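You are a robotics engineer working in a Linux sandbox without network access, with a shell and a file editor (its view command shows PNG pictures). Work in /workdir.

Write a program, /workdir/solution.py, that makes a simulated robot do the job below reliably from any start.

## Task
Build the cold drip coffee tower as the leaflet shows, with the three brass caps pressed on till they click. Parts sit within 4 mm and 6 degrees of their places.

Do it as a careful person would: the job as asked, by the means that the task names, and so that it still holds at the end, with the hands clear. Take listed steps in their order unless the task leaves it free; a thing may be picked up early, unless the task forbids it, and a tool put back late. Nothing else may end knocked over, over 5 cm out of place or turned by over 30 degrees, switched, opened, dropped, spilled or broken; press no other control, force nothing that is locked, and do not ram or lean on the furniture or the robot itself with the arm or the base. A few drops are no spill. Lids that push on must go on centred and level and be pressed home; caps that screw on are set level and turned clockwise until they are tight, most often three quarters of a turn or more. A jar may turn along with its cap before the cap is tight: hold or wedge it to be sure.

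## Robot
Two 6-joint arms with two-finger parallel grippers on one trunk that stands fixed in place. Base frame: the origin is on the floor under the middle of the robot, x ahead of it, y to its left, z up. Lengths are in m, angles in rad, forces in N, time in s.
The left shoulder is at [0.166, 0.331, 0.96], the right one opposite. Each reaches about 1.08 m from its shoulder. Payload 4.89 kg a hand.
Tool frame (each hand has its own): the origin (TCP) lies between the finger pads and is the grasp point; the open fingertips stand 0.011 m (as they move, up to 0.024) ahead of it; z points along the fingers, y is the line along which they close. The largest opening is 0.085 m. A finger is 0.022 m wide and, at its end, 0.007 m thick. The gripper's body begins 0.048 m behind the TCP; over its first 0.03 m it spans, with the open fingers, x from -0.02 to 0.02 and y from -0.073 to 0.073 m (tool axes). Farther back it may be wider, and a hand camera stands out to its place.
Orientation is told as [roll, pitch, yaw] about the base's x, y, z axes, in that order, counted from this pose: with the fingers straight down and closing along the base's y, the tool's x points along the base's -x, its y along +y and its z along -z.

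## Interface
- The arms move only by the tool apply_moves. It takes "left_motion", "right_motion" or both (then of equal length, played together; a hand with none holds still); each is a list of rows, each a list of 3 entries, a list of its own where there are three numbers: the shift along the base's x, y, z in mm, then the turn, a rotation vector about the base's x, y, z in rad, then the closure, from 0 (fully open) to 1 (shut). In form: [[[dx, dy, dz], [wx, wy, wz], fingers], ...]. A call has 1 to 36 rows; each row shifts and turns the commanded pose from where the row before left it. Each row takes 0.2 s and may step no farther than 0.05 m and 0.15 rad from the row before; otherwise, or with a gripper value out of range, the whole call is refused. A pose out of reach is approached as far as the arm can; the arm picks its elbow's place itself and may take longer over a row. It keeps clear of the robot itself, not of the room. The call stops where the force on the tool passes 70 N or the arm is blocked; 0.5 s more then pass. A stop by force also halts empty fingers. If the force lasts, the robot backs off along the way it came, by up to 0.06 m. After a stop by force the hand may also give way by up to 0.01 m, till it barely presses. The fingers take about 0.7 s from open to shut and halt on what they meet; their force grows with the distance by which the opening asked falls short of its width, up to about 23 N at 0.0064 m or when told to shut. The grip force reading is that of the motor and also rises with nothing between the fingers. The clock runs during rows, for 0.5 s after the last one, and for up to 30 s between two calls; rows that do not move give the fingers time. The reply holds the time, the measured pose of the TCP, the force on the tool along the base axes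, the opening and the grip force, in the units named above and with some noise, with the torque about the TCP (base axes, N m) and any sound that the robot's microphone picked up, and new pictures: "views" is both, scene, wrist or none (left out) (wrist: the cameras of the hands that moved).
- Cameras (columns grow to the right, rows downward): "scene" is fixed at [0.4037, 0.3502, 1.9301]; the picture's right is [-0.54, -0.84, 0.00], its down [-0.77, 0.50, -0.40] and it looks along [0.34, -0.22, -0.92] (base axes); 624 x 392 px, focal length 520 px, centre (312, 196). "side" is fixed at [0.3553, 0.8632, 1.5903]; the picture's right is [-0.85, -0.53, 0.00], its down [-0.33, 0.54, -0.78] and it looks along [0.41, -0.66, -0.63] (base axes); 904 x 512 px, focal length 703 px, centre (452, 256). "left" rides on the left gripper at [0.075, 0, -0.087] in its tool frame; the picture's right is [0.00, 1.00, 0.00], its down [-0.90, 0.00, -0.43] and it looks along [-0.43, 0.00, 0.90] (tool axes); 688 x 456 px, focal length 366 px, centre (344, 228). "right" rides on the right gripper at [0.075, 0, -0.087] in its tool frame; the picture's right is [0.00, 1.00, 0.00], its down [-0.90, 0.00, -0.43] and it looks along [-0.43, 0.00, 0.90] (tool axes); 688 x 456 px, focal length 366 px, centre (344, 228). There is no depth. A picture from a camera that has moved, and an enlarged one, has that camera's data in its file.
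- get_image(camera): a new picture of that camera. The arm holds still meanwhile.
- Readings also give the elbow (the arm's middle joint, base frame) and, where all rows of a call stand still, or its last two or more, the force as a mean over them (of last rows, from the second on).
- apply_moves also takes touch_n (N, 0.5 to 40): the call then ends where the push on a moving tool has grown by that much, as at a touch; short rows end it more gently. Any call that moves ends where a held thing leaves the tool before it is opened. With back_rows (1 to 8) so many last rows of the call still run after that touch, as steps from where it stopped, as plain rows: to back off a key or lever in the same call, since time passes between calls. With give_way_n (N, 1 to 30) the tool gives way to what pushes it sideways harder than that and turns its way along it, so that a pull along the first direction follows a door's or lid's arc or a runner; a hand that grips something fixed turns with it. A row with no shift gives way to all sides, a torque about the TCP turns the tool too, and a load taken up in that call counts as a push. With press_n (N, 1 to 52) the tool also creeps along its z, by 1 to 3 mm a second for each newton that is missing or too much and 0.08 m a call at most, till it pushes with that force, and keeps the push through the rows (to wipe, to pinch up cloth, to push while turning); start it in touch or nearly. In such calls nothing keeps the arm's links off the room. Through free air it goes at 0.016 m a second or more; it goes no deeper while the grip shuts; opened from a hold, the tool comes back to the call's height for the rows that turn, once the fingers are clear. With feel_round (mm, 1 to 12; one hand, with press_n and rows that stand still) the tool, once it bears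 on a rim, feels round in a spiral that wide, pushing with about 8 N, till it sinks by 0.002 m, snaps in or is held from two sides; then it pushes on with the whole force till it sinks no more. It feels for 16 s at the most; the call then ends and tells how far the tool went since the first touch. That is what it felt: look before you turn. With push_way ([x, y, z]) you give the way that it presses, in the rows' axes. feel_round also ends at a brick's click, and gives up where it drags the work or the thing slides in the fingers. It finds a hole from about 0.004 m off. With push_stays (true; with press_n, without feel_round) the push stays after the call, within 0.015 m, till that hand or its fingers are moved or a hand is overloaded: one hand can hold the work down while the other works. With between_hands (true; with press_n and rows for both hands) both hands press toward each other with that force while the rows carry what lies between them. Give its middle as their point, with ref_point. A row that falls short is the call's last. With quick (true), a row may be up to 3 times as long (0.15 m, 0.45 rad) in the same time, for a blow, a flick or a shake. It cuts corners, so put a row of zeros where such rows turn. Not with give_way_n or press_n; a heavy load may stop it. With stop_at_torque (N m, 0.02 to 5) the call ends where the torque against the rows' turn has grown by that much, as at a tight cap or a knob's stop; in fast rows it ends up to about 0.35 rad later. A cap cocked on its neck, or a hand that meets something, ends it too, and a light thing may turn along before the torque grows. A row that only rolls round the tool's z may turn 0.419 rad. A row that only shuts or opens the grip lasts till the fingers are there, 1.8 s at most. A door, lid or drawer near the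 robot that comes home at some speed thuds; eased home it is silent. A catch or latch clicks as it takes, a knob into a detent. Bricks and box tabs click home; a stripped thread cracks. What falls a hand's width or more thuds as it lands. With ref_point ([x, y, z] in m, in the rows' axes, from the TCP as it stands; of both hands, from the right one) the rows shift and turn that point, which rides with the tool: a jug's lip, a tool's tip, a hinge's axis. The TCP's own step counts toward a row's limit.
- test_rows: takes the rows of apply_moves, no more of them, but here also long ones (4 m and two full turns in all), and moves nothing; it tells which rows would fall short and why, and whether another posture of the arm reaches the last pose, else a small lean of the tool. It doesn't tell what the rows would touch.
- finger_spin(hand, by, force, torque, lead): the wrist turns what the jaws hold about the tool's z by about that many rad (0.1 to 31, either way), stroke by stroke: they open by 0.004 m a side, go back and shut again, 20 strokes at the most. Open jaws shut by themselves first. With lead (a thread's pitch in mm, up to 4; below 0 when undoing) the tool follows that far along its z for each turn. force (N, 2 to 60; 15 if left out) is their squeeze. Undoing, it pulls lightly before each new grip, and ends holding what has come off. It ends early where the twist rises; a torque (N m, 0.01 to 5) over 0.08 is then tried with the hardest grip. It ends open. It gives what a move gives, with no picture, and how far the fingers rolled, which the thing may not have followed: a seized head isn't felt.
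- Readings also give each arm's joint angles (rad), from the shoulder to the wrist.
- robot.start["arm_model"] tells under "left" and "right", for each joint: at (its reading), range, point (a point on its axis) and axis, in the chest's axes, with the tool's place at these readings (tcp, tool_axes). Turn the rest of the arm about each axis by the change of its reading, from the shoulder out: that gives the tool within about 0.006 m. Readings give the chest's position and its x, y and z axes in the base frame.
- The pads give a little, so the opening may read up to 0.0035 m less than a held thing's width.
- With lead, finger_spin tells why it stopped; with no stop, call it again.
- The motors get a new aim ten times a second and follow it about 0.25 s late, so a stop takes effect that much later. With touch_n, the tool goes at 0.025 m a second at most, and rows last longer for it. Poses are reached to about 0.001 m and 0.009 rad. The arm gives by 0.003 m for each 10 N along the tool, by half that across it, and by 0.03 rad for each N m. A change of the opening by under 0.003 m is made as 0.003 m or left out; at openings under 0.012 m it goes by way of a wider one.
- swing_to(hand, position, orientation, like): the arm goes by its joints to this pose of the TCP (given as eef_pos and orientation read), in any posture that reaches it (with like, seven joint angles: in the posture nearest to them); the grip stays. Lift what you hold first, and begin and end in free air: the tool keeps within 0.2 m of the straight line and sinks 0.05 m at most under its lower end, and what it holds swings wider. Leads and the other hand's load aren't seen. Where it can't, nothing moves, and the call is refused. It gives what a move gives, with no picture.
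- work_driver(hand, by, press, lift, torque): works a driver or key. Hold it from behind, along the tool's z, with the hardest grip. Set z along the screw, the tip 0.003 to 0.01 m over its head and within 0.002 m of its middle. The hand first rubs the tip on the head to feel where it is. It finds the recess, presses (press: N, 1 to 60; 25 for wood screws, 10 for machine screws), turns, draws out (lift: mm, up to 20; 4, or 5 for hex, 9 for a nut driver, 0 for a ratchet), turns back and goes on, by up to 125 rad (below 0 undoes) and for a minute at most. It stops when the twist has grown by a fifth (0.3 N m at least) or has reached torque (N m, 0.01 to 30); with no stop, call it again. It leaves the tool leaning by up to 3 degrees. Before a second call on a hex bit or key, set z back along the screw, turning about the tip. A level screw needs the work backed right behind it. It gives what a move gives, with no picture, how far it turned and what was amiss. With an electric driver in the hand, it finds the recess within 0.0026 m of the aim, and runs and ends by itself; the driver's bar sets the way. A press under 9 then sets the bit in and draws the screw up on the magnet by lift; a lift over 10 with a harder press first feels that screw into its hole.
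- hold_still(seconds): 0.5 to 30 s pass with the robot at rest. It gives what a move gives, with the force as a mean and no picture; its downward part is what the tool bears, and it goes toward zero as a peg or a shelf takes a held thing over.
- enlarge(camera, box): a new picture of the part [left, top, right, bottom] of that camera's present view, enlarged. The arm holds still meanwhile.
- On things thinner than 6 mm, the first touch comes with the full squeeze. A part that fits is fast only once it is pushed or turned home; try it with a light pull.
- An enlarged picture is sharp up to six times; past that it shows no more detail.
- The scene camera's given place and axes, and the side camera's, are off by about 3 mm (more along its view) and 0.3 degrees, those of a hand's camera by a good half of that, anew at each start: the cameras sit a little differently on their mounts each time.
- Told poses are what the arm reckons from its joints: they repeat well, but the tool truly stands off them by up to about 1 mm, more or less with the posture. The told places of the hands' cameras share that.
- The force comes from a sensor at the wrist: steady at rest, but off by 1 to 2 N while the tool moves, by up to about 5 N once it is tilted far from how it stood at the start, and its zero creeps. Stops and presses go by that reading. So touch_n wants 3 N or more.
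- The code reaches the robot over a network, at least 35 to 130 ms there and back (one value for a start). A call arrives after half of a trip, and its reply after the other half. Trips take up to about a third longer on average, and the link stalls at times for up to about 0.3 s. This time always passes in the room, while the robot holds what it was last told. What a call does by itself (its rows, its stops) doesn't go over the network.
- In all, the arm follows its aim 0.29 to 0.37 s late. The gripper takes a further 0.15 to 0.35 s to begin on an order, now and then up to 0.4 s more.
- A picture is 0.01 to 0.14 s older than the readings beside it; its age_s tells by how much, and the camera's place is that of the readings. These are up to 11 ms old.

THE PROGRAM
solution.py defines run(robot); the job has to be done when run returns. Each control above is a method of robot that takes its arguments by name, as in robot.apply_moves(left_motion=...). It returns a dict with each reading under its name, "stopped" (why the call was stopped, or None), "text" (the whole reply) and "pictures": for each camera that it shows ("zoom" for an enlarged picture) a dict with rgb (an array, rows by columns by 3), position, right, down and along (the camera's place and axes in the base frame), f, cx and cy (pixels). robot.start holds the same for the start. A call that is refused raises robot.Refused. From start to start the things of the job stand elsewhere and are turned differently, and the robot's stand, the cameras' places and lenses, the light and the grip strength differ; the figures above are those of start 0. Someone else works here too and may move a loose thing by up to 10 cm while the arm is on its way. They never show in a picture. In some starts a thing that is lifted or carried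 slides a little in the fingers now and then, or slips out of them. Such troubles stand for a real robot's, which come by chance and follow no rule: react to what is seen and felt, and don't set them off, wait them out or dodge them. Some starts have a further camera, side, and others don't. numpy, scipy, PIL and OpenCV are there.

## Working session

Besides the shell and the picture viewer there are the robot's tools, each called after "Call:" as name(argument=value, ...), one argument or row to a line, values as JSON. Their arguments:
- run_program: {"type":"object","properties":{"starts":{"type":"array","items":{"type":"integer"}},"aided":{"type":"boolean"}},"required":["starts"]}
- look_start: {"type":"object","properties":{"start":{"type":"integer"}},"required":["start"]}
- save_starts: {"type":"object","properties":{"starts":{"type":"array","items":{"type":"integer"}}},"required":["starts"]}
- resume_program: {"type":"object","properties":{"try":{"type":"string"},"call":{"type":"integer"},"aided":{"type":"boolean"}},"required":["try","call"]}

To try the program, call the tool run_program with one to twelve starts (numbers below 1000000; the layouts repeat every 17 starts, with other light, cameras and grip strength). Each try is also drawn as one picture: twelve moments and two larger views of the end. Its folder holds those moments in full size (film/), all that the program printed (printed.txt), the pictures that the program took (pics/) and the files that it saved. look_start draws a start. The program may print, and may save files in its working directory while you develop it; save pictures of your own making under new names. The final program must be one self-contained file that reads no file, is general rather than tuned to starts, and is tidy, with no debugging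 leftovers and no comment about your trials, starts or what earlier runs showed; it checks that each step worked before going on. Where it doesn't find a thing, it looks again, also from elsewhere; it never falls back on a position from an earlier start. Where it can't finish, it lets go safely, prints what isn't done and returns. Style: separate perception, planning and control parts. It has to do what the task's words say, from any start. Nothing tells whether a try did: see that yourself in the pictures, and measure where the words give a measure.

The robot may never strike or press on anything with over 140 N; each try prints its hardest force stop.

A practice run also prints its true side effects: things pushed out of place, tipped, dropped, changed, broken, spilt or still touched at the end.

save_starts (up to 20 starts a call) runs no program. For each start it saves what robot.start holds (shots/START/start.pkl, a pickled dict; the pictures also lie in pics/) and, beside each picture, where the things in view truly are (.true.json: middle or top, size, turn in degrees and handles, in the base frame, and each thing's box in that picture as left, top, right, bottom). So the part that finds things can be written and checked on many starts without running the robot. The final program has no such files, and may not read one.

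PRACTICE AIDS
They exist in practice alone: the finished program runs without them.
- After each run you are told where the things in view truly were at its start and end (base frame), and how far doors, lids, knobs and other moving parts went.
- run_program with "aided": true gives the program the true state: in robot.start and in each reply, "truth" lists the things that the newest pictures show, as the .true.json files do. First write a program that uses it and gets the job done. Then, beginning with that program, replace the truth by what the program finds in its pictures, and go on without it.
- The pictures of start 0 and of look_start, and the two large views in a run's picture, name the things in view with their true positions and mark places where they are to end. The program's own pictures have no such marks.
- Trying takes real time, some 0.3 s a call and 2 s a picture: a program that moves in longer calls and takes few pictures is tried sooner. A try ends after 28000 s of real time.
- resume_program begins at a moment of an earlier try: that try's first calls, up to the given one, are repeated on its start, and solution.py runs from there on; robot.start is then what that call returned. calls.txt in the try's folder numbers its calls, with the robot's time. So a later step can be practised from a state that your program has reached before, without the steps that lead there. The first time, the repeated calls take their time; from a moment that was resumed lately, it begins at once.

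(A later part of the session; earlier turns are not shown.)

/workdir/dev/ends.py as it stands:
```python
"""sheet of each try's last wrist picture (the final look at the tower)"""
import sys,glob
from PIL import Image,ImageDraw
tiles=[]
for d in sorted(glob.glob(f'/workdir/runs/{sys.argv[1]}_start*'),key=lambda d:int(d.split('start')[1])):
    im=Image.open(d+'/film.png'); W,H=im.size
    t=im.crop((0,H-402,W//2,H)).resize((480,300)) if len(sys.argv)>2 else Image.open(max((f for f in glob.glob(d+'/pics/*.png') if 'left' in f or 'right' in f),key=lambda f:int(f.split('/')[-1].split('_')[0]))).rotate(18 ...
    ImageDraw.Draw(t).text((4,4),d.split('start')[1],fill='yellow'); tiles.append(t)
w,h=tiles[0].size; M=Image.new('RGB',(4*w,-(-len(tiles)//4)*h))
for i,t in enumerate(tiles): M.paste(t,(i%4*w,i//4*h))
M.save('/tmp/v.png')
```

Call:
run_program(
  starts=[121,122,123,124,125,126,127,128,129,130,131,132],
)

```text
start 121: the program ran to its end; ended at 929 s after 363 calls; force stops 0; side effects: none; picture: runs/037_start121/film.png
truly, at the start (base frame, m): tower base middle [0.812, 0.005, 0.757], turned -175.0 degrees; long post middle [0.775, 0.44, 0.831], turned -90.0 degrees; short post middle [0.775, 0.38, 0.816], turned -90.0 degrees; long post middle [0.835, 0.44, 0.831], turned -90.0 degrees; short post middle [0.835, 0.38, 0.816], turned -90.0 degrees; long post middle [0.895, 0.44, 0.831], turned -90.0 degrees; short post middle [0.895, 0.38, 0.816], turned -90.0 degrees; tower plate middle [0.75, 0.22, 0.771], turned -90.0 degrees; tower plate middle [0.96, 0.22, 0.771], turned 90.0 degrees; carafe middle [0.716, -0.236, 0.781], turned -109.0 degrees; drip funnel middle [0.95, -0.4, 0.808], turned -90.0 degrees; coffee chamber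 middle [0.849, -0.23, 0.78], turned -97.0 degrees; filter sieve middle [0.818, -0.488, 0.771], turned 169.0 degrees; drip spreader middle [0.85, -0.399, 0.752], turned 71.0 degrees; water globe middle [0.95, -0.215, 0.833], turned -90.0 degrees; globe stopper middle [0.695, -0.479, 0.749], turned 76.0 degrees
truly, at the end (base frame, m): tower base middle [0.812, 0.005, 0.757], turned -175.0 degrees; long post middle [0.876, 0.077, 0.841], turned -105.0 degrees; short post middle [0.876, 0.077, 0.973], turned -120.0 degrees; long post middle [0.818, -0.068, 0.841], turned -60.0 degrees; short post middle [0.818, -0.068, 0.973], turned -114.0 degrees; long post middle [0.736, 0.064, 0.841], turned -80.0 degrees; short post middle [0.736, 0.064, 0.973], turned -110.0 degrees; tower plate middle [0.812, 0.005, 0.901], turned -175.0 degrees; tower plate middle [0.812, 0.005, 1.018], turned -175.0 degrees; carafe middle [0.812, 0.005, 0.801], turned -88.0 degrees; drip funnel middle [0.813, 0.006, 0.836], turned -40.0 degrees; coffee chamber middle [0.813, 0.005, 0.902], turned -77.0 degrees; filter sieve middle [0.813, 0.005, 0.923], turned -156.0 degrees; drip spreader middle [0.814, 0.005, 0.959], turned 107.0 degrees; water globe middle [0.812, 0.005, 1.051], turned -70.0 degrees; globe stopper middle [0.812, 0.006, 1.113], turned 111.0 degrees

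start 122: the program ran to its end; ended at 973 s after 395 calls; force stops 0; side effects: none; picture: runs/037_start122/film.png
truly, at the start (base frame, m): tower base middle [0.853, 0.08, 0.757], turned -90.0 degrees; long post middle [0.775, 0.54, 0.831], turned -90.0 degrees; short post middle [0.775, 0.48, 0.816], turned -90.0 degrees; long post middle [0.835, 0.54, 0.831], turned -90.0 degrees; short post middle [0.835, 0.48, 0.816], turned -90.0 degrees; long post middle [0.895, 0.54, 0.831], turned -90.0 degrees; short post middle [0.895, 0.48, 0.816], turned -90.0 degrees; tower plate middle [0.75, 0.32, 0.771], turned -90.0 degrees; tower plate middle [0.96, 0.32, 0.771], turned 90.0 degrees; carafe middle [0.675, 0.089, 0.781], turned 117.0 degrees; drip funnel middle [0.95, -0.3, 0.808], turned -90.0 degrees; coffee chamber middle [0.813, -0.408, 0.78], turned 86.0 degrees; filter sieve middle [0.714, -0.11, 0.771], turned -178.0 degrees; drip spreader middle [0.714, -0.41, 0.752], turned 60.0 degrees; water globe middle [0.95, -0.115, 0.833], turned -90.0 degrees; globe stopper middle [0.683, -0.321, 0.749], turned -81.0 degrees
truly, at the end (base frame, m): tower base middle [0.853, 0.08, 0.757], turned -90.0 degrees; long post middle [0.926, 0.08, 0.841], turned -121.0 degrees; short post middle [0.926, 0.079, 0.973], turned -119.0 degrees; long post middle [0.787, 0.15, 0.841], turned -70.0 degrees; short post middle [0.787, 0.15, 0.973], turned -114.0 degrees; long post middle [0.786, 0.01, 0.841], turned -77.0 degrees; short post middle [0.786, 0.01, 0.973], turned -125.0 degrees; tower plate middle [0.852, 0.079, 0.901], turned -90.0 degrees; tower plate middle [0.853, 0.08, 1.018], turned -90.0 degrees; carafe middle [0.854,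 0.08, 0.801], turned 117.0 degrees; drip funnel middle [0.854, 0.079, 0.836], turned -35.0 degrees; coffee chamber middle [0.852, 0.079, 0.902], turned 130.0 degrees; filter sieve middle [0.852, 0.079, 0.923], turned -159.0 degrees; drip spreader middle [0.853, 0.079, 0.959], turned 101.0 degrees; water globe middle [0.853, 0.08, 1.051], turned -75.0 degrees; globe stopper middle [0.853, 0.079, 1.113], turned -80.0 degrees
Setback: the left hand didn't arrive (stopped in row 23 (left hand): the held thing left the tool; the commanded pose is now the measured one)

start 123: the program ran to its end; ended at 847 s after 345 calls; force stops 0; side effects: none; picture: runs/037_start123/film.png
truly, at the start (base frame, m): tower base middle [0.886, 0.042, 0.757], turned 7.0 degrees; long post middle [0.775, 0.49, 0.831], turned -90.0 degrees; short post middle [0.775, 0.43, 0.816], turned -90.0 degrees; long post middle [0.835, 0.49, 0.831], turned -90.0 degrees; short post middle [0.835, 0.43, 0.816], turned -90.0 degrees; long post middle [0.895, 0.49, 0.831], turned -90.0 degrees; short post middle [0.895, 0.43, 0.816], turned -90.0 degrees; tower plate middle [0.75, 0.27, 0.771], turned -90.0 degrees; tower plate middle [0.96, 0.27, 0.771], turned 90.0 degrees; carafe middle [0.707, -0.193, 0.781], turned -23.0 degrees; drip funnel middle [0.95, -0.35, 0.808], turned -90.0 degrees; coffee chamber middle [0.95, -0.265, 0.801], turned -90.0 degrees; filter sieve middle [1.028, -0.441, 0.771], turned 91.0 degrees; drip spreader middle [0.835, -0.422, 0.752], turned 51.0 degrees; water globe middle [0.95, -0.165, 0.833], turned -90.0 degrees; globe stopper middle [0.81, -0.268, 0.749], turned -27.0 degrees
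truly, at the end (base frame, m): tower base middle [0.886, 0.042, 0.757], turned 7.0 degrees; long post middle [0.964, -0.015, 0.841], turned -109.0 degrees; short post middle [0.964, -0.015, 0.973], turned -125.0 degrees; long post middle [0.878, 0.114, 0.841], turned -70.0 degrees; short post middle [0.878, 0.114, 0.973], turned -115.0 degrees; long post middle [0.825, -0.032, 0.841], turned -80.0 degrees; short post middle [0.825, -0.032, 0.973], turned -125.0 degrees; tower plate middle [0.886, 0.042, 0.901], turned 7.0 degrees; tower plate middle [0.886, 0.043, 1.018], turned 7.0 degrees; carafe middle [0.887, 0.041, 0.801], turned -8.0 degrees; drip funnel middle [0.888, 0.041, 0.836], turned -9.0 degrees; coffee chamber middle [0.887, 0.042, 0.902], turned -100.0 degrees; filter sieve middle [0.886, 0.042, 0.923], turned 111.0 degrees; drip spreader middle [0.886, 0.043, 0.959], turned 92.0 degrees; water globe middle [0.886, 0.042, 1.051], turned -75.0 degrees; globe stopper middle [0.886, 0.042, 1.113], turned -6.0 degrees

start 124: the program ran to its end; ended at 974 s after 385 calls; force stops 0; side effects: none; picture: runs/037_start124/film.png
truly, at the start (base frame, m): tower base middle [0.88, 0.05, 0.757], turned -82.0 degrees; long post middle [0.775, 0.49, 0.831], turned -90.0 degrees; short post middle [0.775, 0.43, 0.816], turned -90.0 degrees; long post middle [0.835, 0.49, 0.831], turned -90.0 degrees; short post middle [0.835, 0.43, 0.816], turned -90.0 degrees; long post middle [0.895, 0.49, 0.831], turned -90.0 degrees; short post middle [0.895, 0.43, 0.816], turned -90.0 degrees; tower plate middle [0.75, 0.27, 0.771], turned -90.0 degrees; tower plate middle [0.96, 0.27, 0.771], turned 90.0 degrees; carafe middle [0.833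, -0.134, 0.781], turned 49.0 degrees; drip funnel middle [0.95, -0.35, 0.808], turned -90.0 degrees; coffee chamber middle [0.95, -0.265, 0.801], turned -90.0 degrees; filter sieve middle [0.828, -0.258, 0.771], turned -88.0 degrees; drip spreader middle [1.024, -0.397, 0.752], turned 41.0 degrees; water globe middle [0.95, -0.165, 0.833], turned -90.0 degrees; globe stopper middle [0.684, -0.248, 0.749], turned -7.0 degrees
truly, at the end (base frame, m): tower base middle [0.88, 0.05, 0.757], turned -82.0 degrees; long post middle [0.952, 0.06, 0.841], turned -123.0 degrees; short post middle [0.952, 0.061, 0.973], turned -120.0 degrees; long post middle [0.825, -0.029, 0.841], turned -79.0 degrees; short post middle [0.824, -0.029, 0.973], turned -125.0 degrees; long post middle [0.805, 0.11, 0.841], turned -75.0 degrees; short post middle [0.804, 0.109, 0.973], turned -118.0 degrees; tower plate middle [0.88, 0.049, 0.901], turned -82.0 degrees; tower plate middle [0.879, 0.05, 1.018], turned -82.0 degrees; carafe middle [0.881, 0.05, 0.801], turned 64.0 degrees; drip funnel middle [0.881, 0.05, 0.836], turned -10.0 degrees; coffee chamber middle [0.88, 0.05, 0.902], turned -100.0 degrees; filter sieve middle [0.879, 0.051, 0.923], turned -68.0 degrees; drip spreader middle [0.88, 0.05, 0.959], turned 36.0 degrees; water globe middle [0.879, 0.049, 1.051], turned -75.0 degrees; globe stopper middle [0.878, 0.049, 1.113], turned 22.0 degrees
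Setback: the fingers didn't shut on the spreader as they should

start 125: the program ran to its end; ended at 1043 s after 418 calls; force stops 0; side effects: none; picture: runs/037_start125/film.png
truly, at the start (base frame, m): tower base middle [0.849, -0.039, 0.757], turned -83.0 degrees; long post middle [0.775, 0.44, 0.831], turned -90.0 degrees; short post middle [0.775, 0.38, 0.816], turned -90.0 degrees; long post middle [0.835, 0.44, 0.831], turned -90.0 degrees; short post middle [0.835, 0.38, 0.816], turned -90.0 degrees; long post middle [0.895, 0.44, 0.831], turned -90.0 degrees; short post middle [0.895, 0.38, 0.816], turned -90.0 degrees; tower plate middle [0.75, 0.22, 0.771], turned -90.0 degrees; tower plate middle [0.96, 0.22, 0.771], turned 90.0 degrees; carafe middle [0.858, -0.517, 0.781], turned 77.0 degrees; drip funnel middle [0.95, -0.4, 0.808], turned -90.0 degrees; coffee chamber middle [0.85, -0.402, 0.78], turned 24.0 degrees; filter sieve middle [0.752, -0.277, 0.771], turned -79.0 degrees; drip spreader middle [0.652, -0.226, 0.752], turned -166.0 degrees; water globe middle [0.95, -0.215, 0.833], turned -90.0 degrees; globe stopper middle [0.722, -0.385, 0.749], turned -155.0 degrees
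truly, at the end (base frame, m): tower base middle [0.849, -0.039, 0.757], turned -83.0 degrees; long post middle [0.922, -0.03, 0.841], turned -125.0 degrees; short post middle [0.921, -0.03, 0.973], turned -124.0 degrees; long post middle [0.792, -0.117, 0.841], turned -90.0 degrees; short post middle [0.793, -0.117, 0.973], turned -120.0 degrees; long post middle [0.775, 0.022, 0.841], turned -80.0 degrees; short post middle [0.775, 0.022, 0.973], turned -111.0 degrees; tower plate middle [0.849, -0.039, 0.901], turned -83.0 degrees; tower plate middle [0.85, -0.039, 1.018], turned -83.0 degrees; carafe middle [0.849, -0.039, 0.801], turned 106.0 degrees; drip funnel middle [0.85, -0.039, 0.836], turned -45.0 degrees; coffee chamber middle [0.848, -0.039, 0.902], turned 54.0 degrees; filter sieve middle [0.849, -0.039, 0.923], turned -64.0 degrees; drip spreader middle [0.85, -0.039, 0.959], turned -151.0 degrees; water globe middle [0.85, -0.04, 1.051], turned -75.0 degrees; globe stopper middle [0.849, -0.04, 1.113], turned -125.0 degrees
Setback: the carafe isn't between the fingers

start 126: the program ran to its end; ended at 1284 s after 414 calls; force stops 0; side effects: drip finial on the floor; picture: runs/037_start126/film.png
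truly, at the start (base frame, m): tower base middle [0.873, -0.066, 0.757], turned -75.0 degrees; long post middle [0.775, 0.39, 0.831], turned -90.0 degrees; short post middle [0.775, 0.33, 0.816], turned -90.0 degrees; long post middle [0.835, 0.39, 0.831], turned -90.0 degrees; short post middle [0.835, 0.33, 0.816], turned -90.0 degrees; long post middle [0.895, 0.39, 0.831], turned -90.0 degrees; short post middle [0.895, 0.33, 0.816], turned -90.0 degrees; tower plate middle [0.75, 0.17, 0.771], turned -90.0 degrees; tower plate middle [0.96, 0.17, 0.771], turned 90.0 degrees; carafe middle [0.839, -0.286, 0.781], turned -114.0 degrees; drip funnel middle [0.95, -0.45, 0.808], turned -90.0 degrees; coffee chamber middle [1.07, -0.444, 0.78], turned 18.0 degrees; filter sieve middle [0.831, -0.475, 0.771], turned 170.0 degrees; drip spreader middle [0.837, -0.57, 0.752], turned 34.0 degrees; water globe middle [0.95, -0.265, 0.833], turned -90.0 degrees; globe stopper middle [0.633, -0.366, 0.749], turned -141.0 degrees
truly, at the end (base frame, m): tower base middle [0.873, -0.066, 0.757], turned -75.0 degrees; long post middle [0.944, -0.048, 0.841], turned -150.0 degrees; short post middle [0.943, -0.048, 0.973], turned -110.0 degrees; long post middle [0.828, -0.151, 0.841], turned -90.0 degrees; short post middle [0.828, -0.152, 0.973], turned -121.0 degrees; long post middle [0.791, -0.016, 0.841], turned -80.0 degrees; short post middle [0.791, -0.016, 0.973], turned -110.0 degrees; tower plate middle [0.873, -0.067, 0.901], turned -75.0 degrees; tower plate middle [0.874, -0.067, 1.018], turned -75.0 degrees; carafe middle [0.874, -0.066, 0.801], turned -99.0 degrees; drip funnel middle [0.874, -0.066, 0.836], turned -46.0 degrees; coffee chamber middle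 [0.874, -0.067, 0.902], turned 49.0 degrees; filter sieve middle [0.874, -0.067, 0.923], turned -160.0 degrees; drip spreader middle [0.874, -0.066, 0.959], turned 65.0 degrees; water globe middle [0.95, -0.265, 0.833], turned -90.0 degrees; globe stopper middle [0.633, -0.366, 0.749], turned -141.0 degrees
Setback: the right hand didn't arrive (stopped in row 7 (right hand): the held thing left the tool; the commanded pose is now the measured one)
Giving up: the cap is nowhere to be seen.  Not done: cap 0, globe, stopper, needle.

start 127: the program ran to its end; ended at 869 s after 359 calls; force stops 0; side effects: none; picture: runs/037_start127/film.png
truly, at the start (base frame, m): tower base middle [0.858, 0.055, 0.757], turned -97.0 degrees; long post middle [0.775, 0.49, 0.831], turned -90.0 degrees; short post middle [0.775, 0.43, 0.816], turned -90.0 degrees; long post middle [0.835, 0.49, 0.831], turned -90.0 degrees; short post middle [0.835, 0.43, 0.816], turned -90.0 degrees; long post middle [0.895, 0.49, 0.831], turned -90.0 degrees; short post middle [0.895, 0.43, 0.816], turned -90.0 degrees; tower plate middle [0.75, 0.27, 0.771], turned -90.0 degrees; tower plate middle [0.96, 0.27, 0.771], turned 90.0 degrees; carafe middle [0.806, -0.237, 0.781], turned -65.0 degrees; drip funnel middle [0.95, -0.35, 0.808], turned -90.0 degrees; coffee chamber middle [0.95, -0.265, 0.801], turned -90.0 degrees; filter sieve middle [0.931, -0.478, 0.771], turned -131.0 degrees; drip spreader middle [0.682, -0.307, 0.752], turned 56.0 degrees; water globe middle [0.95, -0.165, 0.833], turned -90.0 degrees; globe stopper middle [0.827, -0.364, 0.749], turned 142.0 degrees
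truly, at the end (base frame, m): tower base middle [0.858, 0.055, 0.757], turned -97.0 degrees; long post middle [0.931, 0.047, 0.841], turned -119.0 degrees; short post middle [0.931, 0.047, 0.973], turned -120.0 degrees; long post middle [0.801, 0.132, 0.841], turned -71.0 degrees; short post middle [0.801, 0.133, 0.973], turned -115.0 degrees; long post middle [0.785, -0.007, 0.841], turned -80.0 degrees; short post middle [0.785, -0.007, 0.973], turned -125.0 degrees; tower plate middle [0.859, 0.056, 0.901], turned -96.0 degrees; tower plate middle [0.858, 0.055, 1.018], turned -96.0 degrees; carafe middle [0.86, 0.055, 0.801], turned -40.0 degrees; drip funnel middle [0.86, 0.056, 0.836], turned -36.0 degrees; coffee chamber middle [0.86, 0.056, 0.902], turned -95.0 degrees; filter sieve middle [0.86, 0.055, 0.923], turned 180.0 degrees; drip spreader middle [0.86, 0.055, 0.959], turned 86.0 degrees; water globe middle [0.859, 0.056, 1.051], turned -65.0 degrees; globe stopper middle [0.859, 0.055, 1.113], turned 172.0 degrees

start 128: the program ran to its end; ended at 1017 s after 387 calls; force stops 0; side effects: none; picture: runs/037_start128/film.png
truly, at the start (base frame, m): tower base middle [0.886, 0.03, 0.757], turned -155.0 degrees; long post middle [0.775, 0.49, 0.831], turned -90.0 degrees; short post middle [0.775, 0.43, 0.816], turned -90.0 degrees; long post middle [0.835, 0.49, 0.831], turned -90.0 degrees; short post middle [0.835, 0.43, 0.816], turned -90.0 degrees; long post middle [0.895, 0.49, 0.831], turned -90.0 degrees; short post middle [0.895, 0.43, 0.816], turned -90.0 degrees; tower plate middle [0.75, 0.27, 0.771], turned -90.0 degrees; tower plate middle [0.96, 0.27, 0.771], turned 90.0 degrees; carafe middle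 [0.67, 0.036, 0.781], turned 99.0 degrees; drip funnel middle [0.95, -0.35, 0.808], turned -90.0 degrees; coffee chamber middle [1.098, -0.429, 0.78], turned 31.0 degrees; filter sieve middle [0.81, -0.39, 0.771], turned -45.0 degrees; drip spreader middle [0.747, -0.163, 0.752], turned 124.0 degrees; water globe middle [0.95, -0.165, 0.833], turned -90.0 degrees; globe stopper middle [0.71, -0.322, 0.749], turned 151.0 degrees
truly, at the end (base frame, m): tower base middle [0.886, 0.03, 0.757], turned -155.0 degrees; long post middle [0.921, 0.119, 0.841], turned -100.0 degrees; short post middle [0.921, 0.12, 0.973], turned -115.0 degrees; long post middle [0.917, -0.036, 0.841], turned -44.0 degrees; short post middle [0.917, -0.036, 0.973], turned -125.0 degrees; long post middle [0.795, 0.059, 0.841], turned -75.0 degrees; short post middle [0.794, 0.059, 0.973], turned 17.0 degrees; tower plate middle [0.885, 0.03, 0.901], turned -155.0 degrees; tower plate middle [0.886, 0.029, 1.018], turned -154.0 degrees; carafe middle [0.887, 0.03, 0.801], turned 98.0 degrees; drip funnel middle [0.887, 0.03, 0.836], turned -39.0 degrees; coffee chamber middle [0.886, 0.029, 0.902], turned 36.0 degrees; filter sieve middle [0.886, 0.029, 0.923], turned -10.0 degrees; drip spreader middle [0.886, 0.03, 0.959], turned 139.0 degrees; water globe middle [0.887, 0.029, 1.051], turned -80.0 degrees; globe stopper middle [0.885, 0.029, 1.113], turned -180.0 degrees
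Setback: the left hand didn't arrive (stopped in row 8 (left hand): the held thing left the tool; the commanded pose is now the measured one)

start 129: the program ran to its end; ended at 918 s after 372 calls; force stops 0; side effects: none; picture: runs/037_start129/film.png
truly, at the start (base frame, m): tower base middle [0.833, 0.019, 0.757], turned -90.0 degrees; long post middle [0.775, 0.49, 0.831], turned -90.0 degrees; short post middle [0.775, 0.43, 0.816], turned -90.0 degrees; long post middle [0.835, 0.49, 0.831], turned -90.0 degrees; short post middle [0.835, 0.43, 0.816], turned -90.0 degrees; long post middle [0.895, 0.49, 0.831], turned -90.0 degrees; short post middle [0.895, 0.43, 0.816], turned -90.0 degrees; tower plate middle [0.75, 0.27, 0.771], turned -90.0 degrees; tower plate middle [0.96, 0.27, 0.771], turned 90.0 degrees; carafe middle [0.787, -0.236, 0.781], turned 168.0 degrees; drip funnel middle [0.95, -0.35, 0.808], turned -90.0 degrees; coffee chamber middle [0.675, -0.239, 0.78], turned -6.0 degrees; filter sieve middle [0.782, -0.386, 0.771], turned 93.0 degrees; drip spreader middle [0.687, -0.376, 0.752], turned 137.0 degrees; water globe middle [0.95, -0.165, 0.833], turned -90.0 degrees; globe stopper middle [0.674, -0.048, 0.749], turned -47.0 degrees
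truly, at the end (base frame, m): tower base middle [0.833, 0.019, 0.757], turned -90.0 degrees; long post middle [0.906, 0.02, 0.841], turned -120.0 degrees; short post middle [0.905, 0.02, 0.973], turned -119.0 degrees; long post middle [0.766, -0.051, 0.841], turned -85.0 degrees; short post middle [0.766, -0.051, 0.973], turned -125.0 degrees; long post middle [0.766, 0.089, 0.841], turned -71.0 degrees; short post middle [0.766, 0.089, 0.973], turned -120.0 degrees; tower plate middle [0.832, 0.019, 0.901], turned -90.0 degrees; tower plate middle [0.832, 0.02, 1.018], turned -90.0 degrees; carafe middle [0.833, 0.019, 0.801], turned -175.0 degrees; drip funnel middle [0.833, 0.02, 0.836], turned -39.0 degrees; coffee chamber middle [0.832, 0.018, 0.902], turned 19.0 degrees; filter sieve middle [0.832, 0.02, 0.923], turned 127.0 degrees; drip spreader middle [0.832, 0.019, 0.959], turned 170.0 degrees; water globe middle [0.833, 0.02, 1.051], turned -85.0 degrees; globe stopper middle [0.834, 0.02, 1.113], turned -36.0 degrees

start 130: the program ran to its end; ended at 1217 s after 463 calls; force stops 0; side effects: none; picture: runs/037_start130/film.png
truly, at the start (base frame, m): tower base middle [0.835, 0.035, 0.757], turned -165.0 degrees; long post middle [0.775, 0.49, 0.831], turned -90.0 degrees; short post middle [0.775, 0.43, 0.816], turned -90.0 degrees; long post middle [0.835, 0.49, 0.831], turned -90.0 degrees; short post middle [0.835, 0.43, 0.816], turned -90.0 degrees; long post middle [0.895, 0.49, 0.831], turned -90.0 degrees; short post middle [0.895, 0.43, 0.816], turned -90.0 degrees; tower plate middle [0.75, 0.27, 0.771], turned -90.0 degrees; tower plate middle [0.96, 0.27, 0.771], turned 90.0 degrees; carafe middle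 [0.786, -0.153, 0.781], turned 160.0 degrees; drip funnel middle [0.95, -0.35, 0.808], turned -90.0 degrees; coffee chamber middle [0.681, -0.296, 0.78], turned -25.0 degrees; filter sieve middle [0.797, -0.32, 0.771], turned -89.0 degrees; drip spreader middle [0.848, -0.438, 0.752], turned 130.0 degrees; water globe middle [0.95, -0.165, 0.833], turned -90.0 degrees; globe stopper middle [0.713, -0.444, 0.749], turned -169.0 degrees
truly, at the end (base frame, m): tower base middle [0.835, 0.035, 0.757], turned -165.0 degrees; long post middle [0.886, 0.116, 0.841], turned -101.0 degrees; short post middle [0.886, 0.116, 0.973], turned -114.0 degrees; long post middle [0.853, -0.036, 0.841], turned -48.0 degrees; short post middle [0.853, -0.036, 0.973], turned -125.0 degrees; long post middle [0.75, 0.081, 0.841], turned -75.0 degrees; short post middle [0.751, 0.081, 0.973], turned -120.0 degrees; tower plate middle [0.834, 0.035, 0.901], turned -165.0 degrees; tower plate middle [0.834, 0.035, 1.018], turned -165.0 degrees; carafe middle [0.835, 0.035, 0.801], turned 170.0 degrees; drip funnel middle [0.835, 0.036, 0.836], turned -40.0 degrees; coffee chamber middle [0.836, 0.035, 0.902], turned 0.0 degrees; filter sieve middle [0.834, 0.035, 0.923], turned -68.0 degrees; drip spreader middle [0.835, 0.035, 0.959], turned 165.0 degrees; water globe middle [0.835, 0.035, 1.051], turned -85.0 degrees; globe stopper middle [0.834, 0.035, 1.113], turned -156.0 degrees
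Setback: the left hand didn't arrive (stopped in row 5 (left hand): the held thing left the tool; the commanded pose is now the measured one)
Setback: the cap isn't between the fingers
Setback: the right hand didn't arrive (stopped in row 7 (right hand): the held thing left the tool; the commanded pose is now the measured one)
Setback: the stopper can't be put there as it is held

start 131: the program ran to its end; ended at 942 s after 382 calls; force stops 0; side effects: none; picture: runs/037_start131/film.png
truly, at the start (base frame, m): tower base middle [0.86, 0.021, 0.757], turned -85.0 degrees; long post middle [0.775, 0.49, 0.831], turned -90.0 degrees; short post middle [0.775, 0.43, 0.816], turned -90.0 degrees; long post middle [0.835, 0.49, 0.831], turned -90.0 degrees; short post middle [0.835, 0.43, 0.816], turned -90.0 degrees; long post middle [0.895, 0.49, 0.831], turned -90.0 degrees; short post middle [0.895, 0.43, 0.816], turned -90.0 degrees; tower plate middle [0.75, 0.27, 0.771], turned -90.0 degrees; tower plate middle [0.96, 0.27, 0.771], turned 90.0 degrees; carafe middle [0.69, -0.272, 0.781], turned -18.0 degrees; drip funnel middle [0.95, -0.35, 0.808], turned -90.0 degrees; coffee chamber middle [0.95, -0.265, 0.801], turned -90.0 degrees; filter sieve middle [0.874, -0.448, 0.771], turned 157.0 degrees; drip spreader middle [0.78, -0.146, 0.752], turned 88.0 degrees; water globe middle [0.95, -0.165, 0.833], turned -90.0 degrees; globe stopper middle [0.667, -0.088, 0.749], turned 45.0 degrees
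truly, at the end (base frame, m): tower base middle [0.86, 0.021, 0.757], turned -85.0 degrees; long post middle [0.933, 0.028, 0.841], turned -120.0 degrees; short post middle [0.933, 0.028, 0.973], turned -121.0 degrees; long post middle [0.801, -0.054, 0.841], turned -85.0 degrees; short post middle [0.801, -0.054, 0.973], turned -130.0 degrees; long post middle [0.788, 0.085, 0.841], turned -76.0 degrees; short post middle [0.788, 0.085, 0.973], turned -120.0 degrees; tower plate middle [0.86, 0.021, 0.901], turned -85.0 degrees; tower plate middle [0.86, 0.021, 1.018], turned -85.0 degrees; carafe middle [0.861, 0.023, 0.801], turned 2.0 degrees; drip funnel middle [0.861, 0.022, 0.836], turned -40.0 degrees; coffee chamber middle [0.861, 0.022, 0.902], turned -100.0 degrees; filter sieve middle [0.861, 0.022, 0.923], turned -178.0 degrees; drip spreader middle [0.861, 0.022, 0.959], turned 94.0 degrees; water globe middle [0.861, 0.02, 1.051], turned -85.0 degrees; globe stopper middle [0.861, 0.02, 1.113], turned 50.0 degrees

start 132: the program ran to its end; ended at 992 s after 382 calls; force stops 0; side effects: none; picture: runs/037_start132/film.png
truly, at the start (base frame, m): tower base middle [0.795, -0.021, 0.757], turned -178.0 degrees; long post middle [0.775, 0.44, 0.831], turned -90.0 degrees; short post middle [0.775, 0.38, 0.816], turned -90.0 degrees; long post middle [0.835, 0.44, 0.831], turned -90.0 degrees; short post middle [0.835, 0.38, 0.816], turned -90.0 degrees; long post middle [0.895, 0.44, 0.831], turned -90.0 degrees; short post middle [0.895, 0.38, 0.816], turned -90.0 degrees; tower plate middle [0.75, 0.22, 0.771], turned -90.0 degrees; tower plate middle [0.96, 0.22, 0.771], turned 90.0 degrees; carafe middle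 [0.793, -0.194, 0.781], turned 92.0 degrees; drip funnel middle [0.95, -0.4, 0.808], turned -90.0 degrees; coffee chamber middle [0.852, -0.352, 0.78], turned 15.0 degrees; filter sieve middle [0.815, -0.45, 0.771], turned -74.0 degrees; drip spreader middle [0.726, -0.314, 0.752], turned -67.0 degrees; water globe middle [0.95, -0.215, 0.833], turned -90.0 degrees; globe stopper middle [1.039, -0.462, 0.749], turned -4.0 degrees
truly, at the end (base frame, m): tower base middle [0.795, -0.021, 0.757], turned -178.0 degrees; long post middle [0.864, 0.047, 0.841], turned -90.0 degrees; short post middle [0.864, 0.047, 0.973], turned -122.0 degrees; long post middle [0.797, -0.093, 0.841], turned -60.0 degrees; short post middle [0.797, -0.093, 0.973], turned -116.0 degrees; long post middle [0.723, 0.044, 0.841], turned -80.0 degrees; short post middle [0.723, 0.044, 0.973], turned -111.0 degrees; tower plate middle [0.795, -0.021, 0.901], turned -178.0 degrees; tower plate middle [0.795, -0.02, 1.018], turned -179.0 degrees; carafe middle [0.796, -0.021, 0.801], turned 102.0 degrees; drip funnel middle [0.796, -0.022, 0.836], turned -41.0 degrees; coffee chamber middle [0.794, -0.021, 0.902], turned 49.0 degrees; filter sieve middle [0.795, -0.021, 0.923], turned -38.0 degrees; drip spreader middle [0.795, -0.021, 0.959], turned -47.0 degrees; water globe middle [0.795, -0.02, 1.051], turned -70.0 degrees; globe stopper middle [0.794, -0.021, 1.113], turned 36.0 degrees
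Setback: the chamber isn't between the fingers
```

```bash
cd /workdir; python dev/ends.py 037; cp /tmp/v.png /tmp/ends37.png; grep -l "Not sure\|Giving up" runs/037_*/printed.txt; grep -c "left the tool" runs/037_*/printed.txt; cmp solution.py /tmp/solution_037.py && echo same
```

```text
runs/037_start126/printed.txt
runs/037_start121/printed.txt:0
runs/037_start122/printed.txt:1
runs/037_start123/printed.txt:0
runs/037_start124/printed.txt:0
runs/037_start125/printed.txt:0
runs/037_start126/printed.txt:1
runs/037_start127/printed.txt:0
runs/037_start128/printed.txt:1
runs/037_start129/printed.txt:0
runs/037_start130/printed.txt:2
runs/037_start131/printed.txt:0
runs/037_start132/printed.txt:0
same
```

View /tmp/ends37.png

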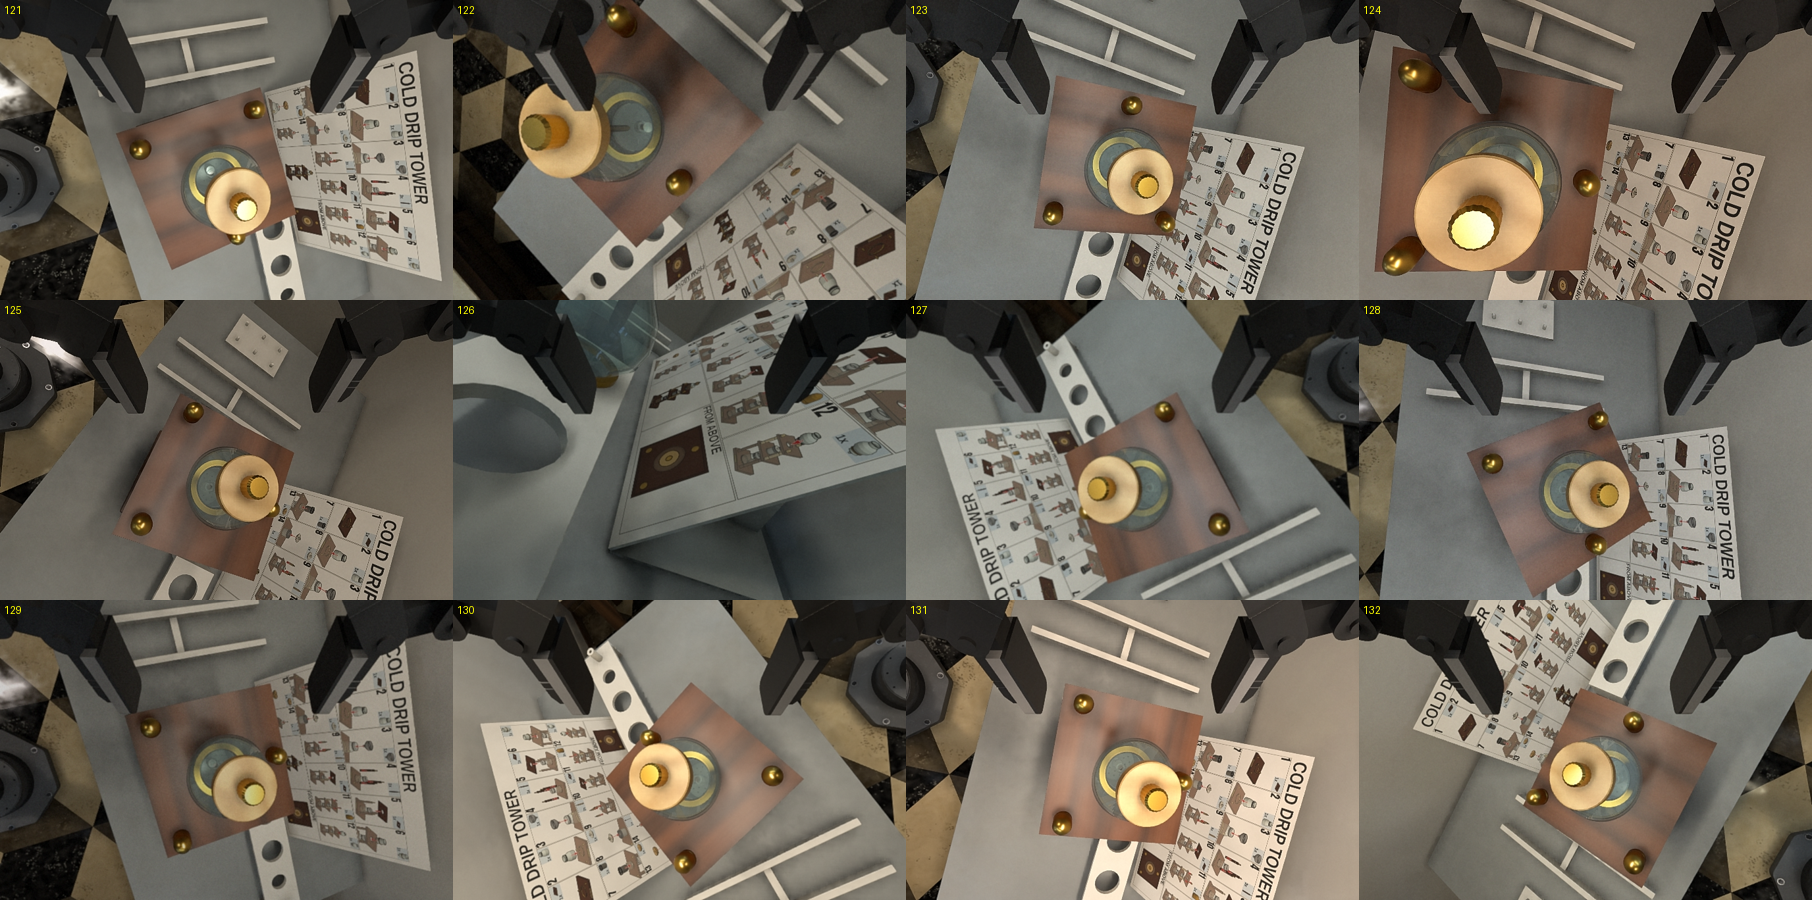

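View /workdir/runs/037_start126/film.png

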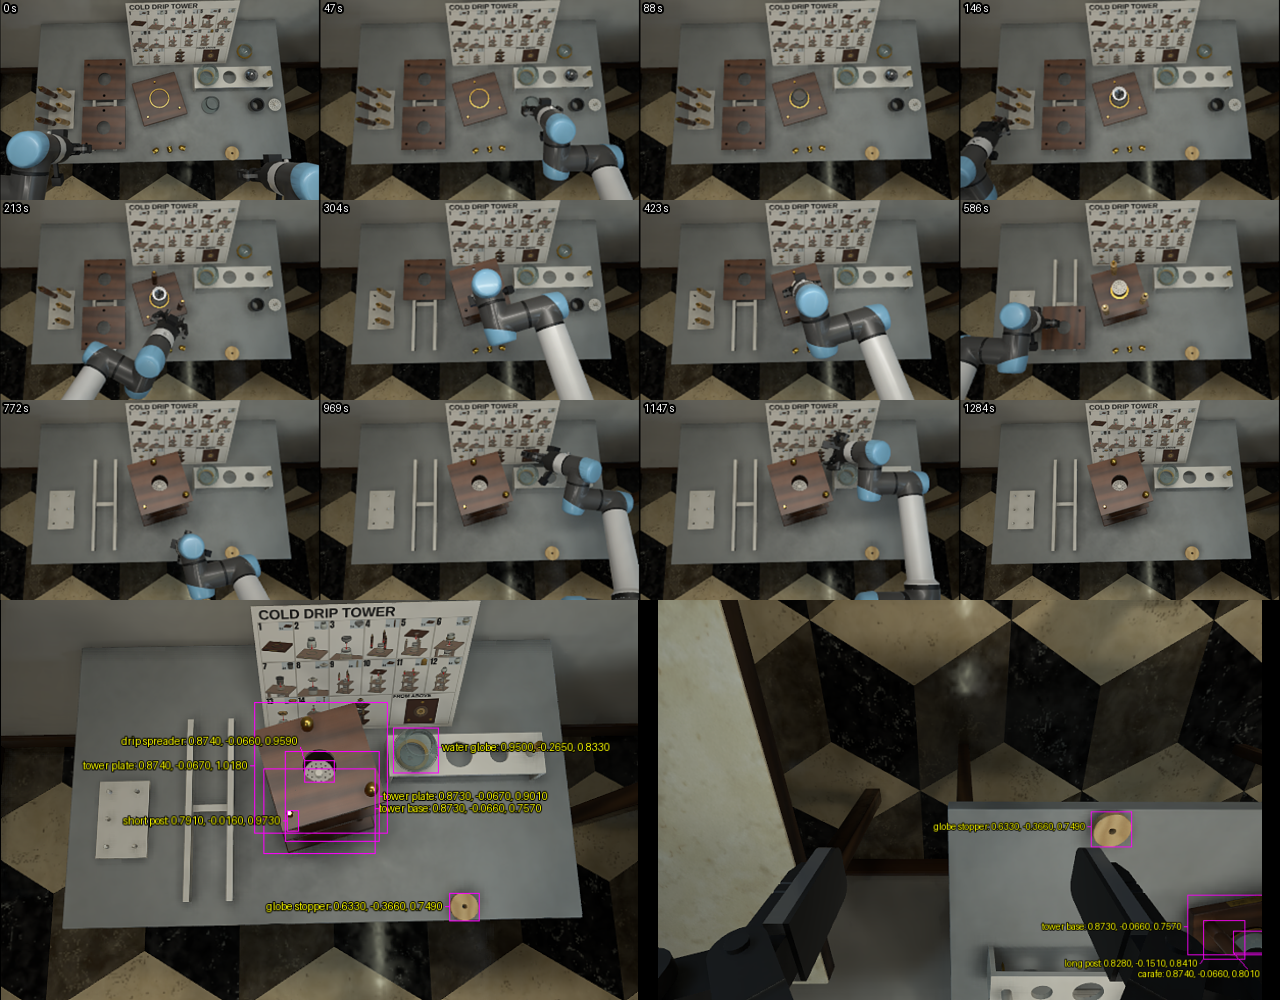

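View /workdir/runs/037_start122/film.png

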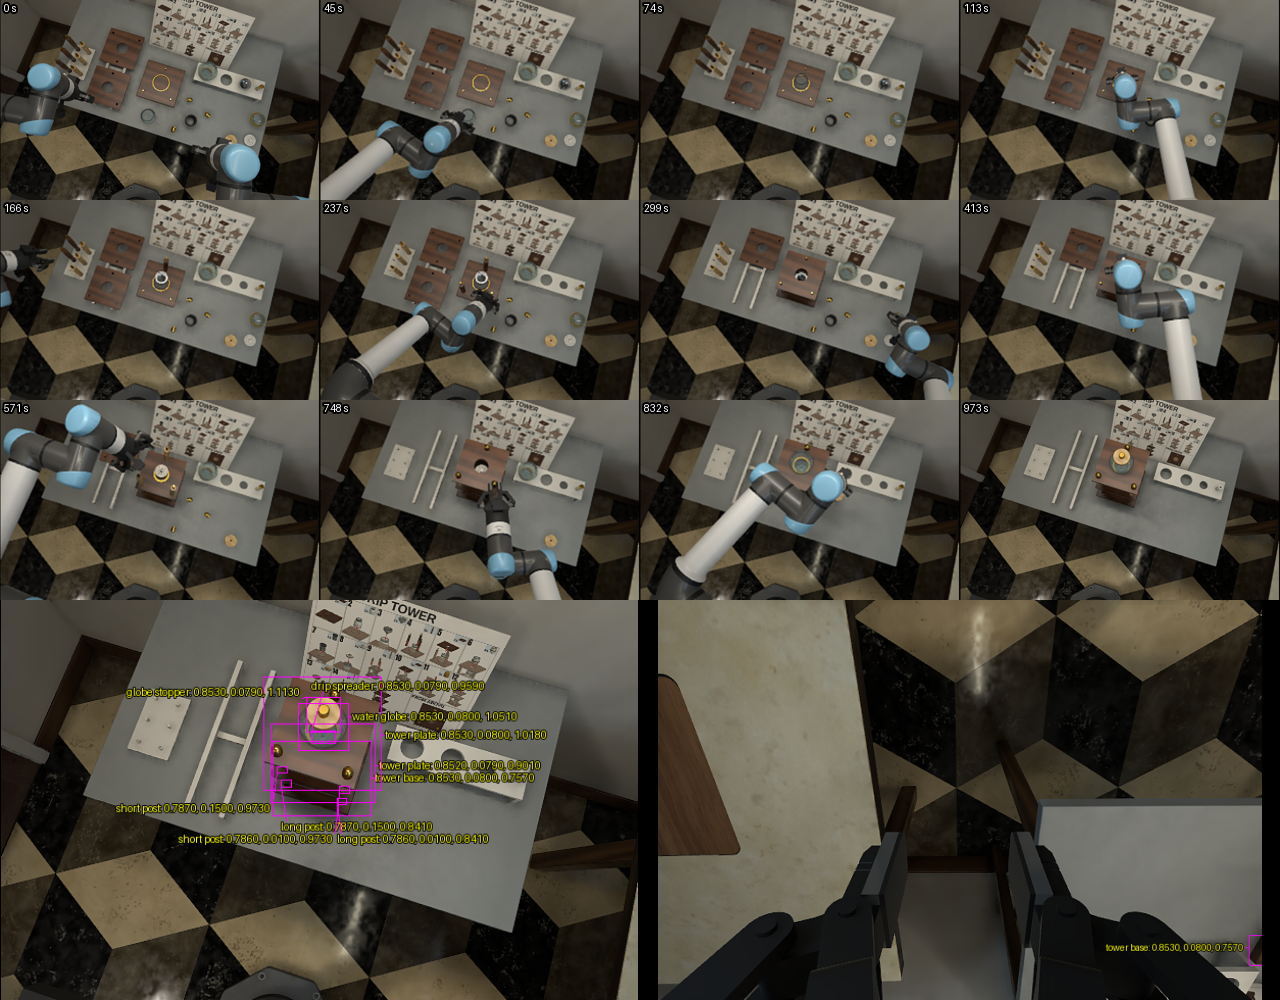

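```bash
cd /workdir; sed -n 1,30p solution.py; grep -n -i "debug\|todo\|start [0-9]\|trial run\|earlier run" solution.py; grep -n "print(" solution.py
```

```text
"""Builds the cold drip coffee tower with two arms.

The parts of this file: geometry, models (of the kit, the table and the robot),
perception, planning, control and the job itself.  Lengths are in metres, tables
of shapes in millimetres, and poses are 4 x 4 matrices in the robot's base frame.
"""
import itertools
from collections import Counter
from dataclasses import dataclass
from functools import cache, cached_property, partial

import cv2
import numpy as np
from scipy import ndimage
from scipy.sparse.csgraph import dijkstra
from scipy.spatial.transform import Rotation

# ============================================================================
# Geometry
# ============================================================================

MM = 0.001
DEG = np.pi / 180
X, Y, Z = np.eye(3)
HANDS = ("left", "right")


def frame(position=(0, 0, 0), rotation=np.eye(3)):
    pose = np.eye(4)
    pose[:3, :3], pose[:3, 3] = rotation, position
2818:                print(f"Setback: {trouble}")
2828:                print(f"Setback: {trouble}")
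2836:        print(f"Giving up: {reason}.  Not done: {', '.join(step.name for step in job.steps_left()) or 'the check'}.")
2839:            print(f"Not sure to be done: {step.name} wasn't heard to click.")
```

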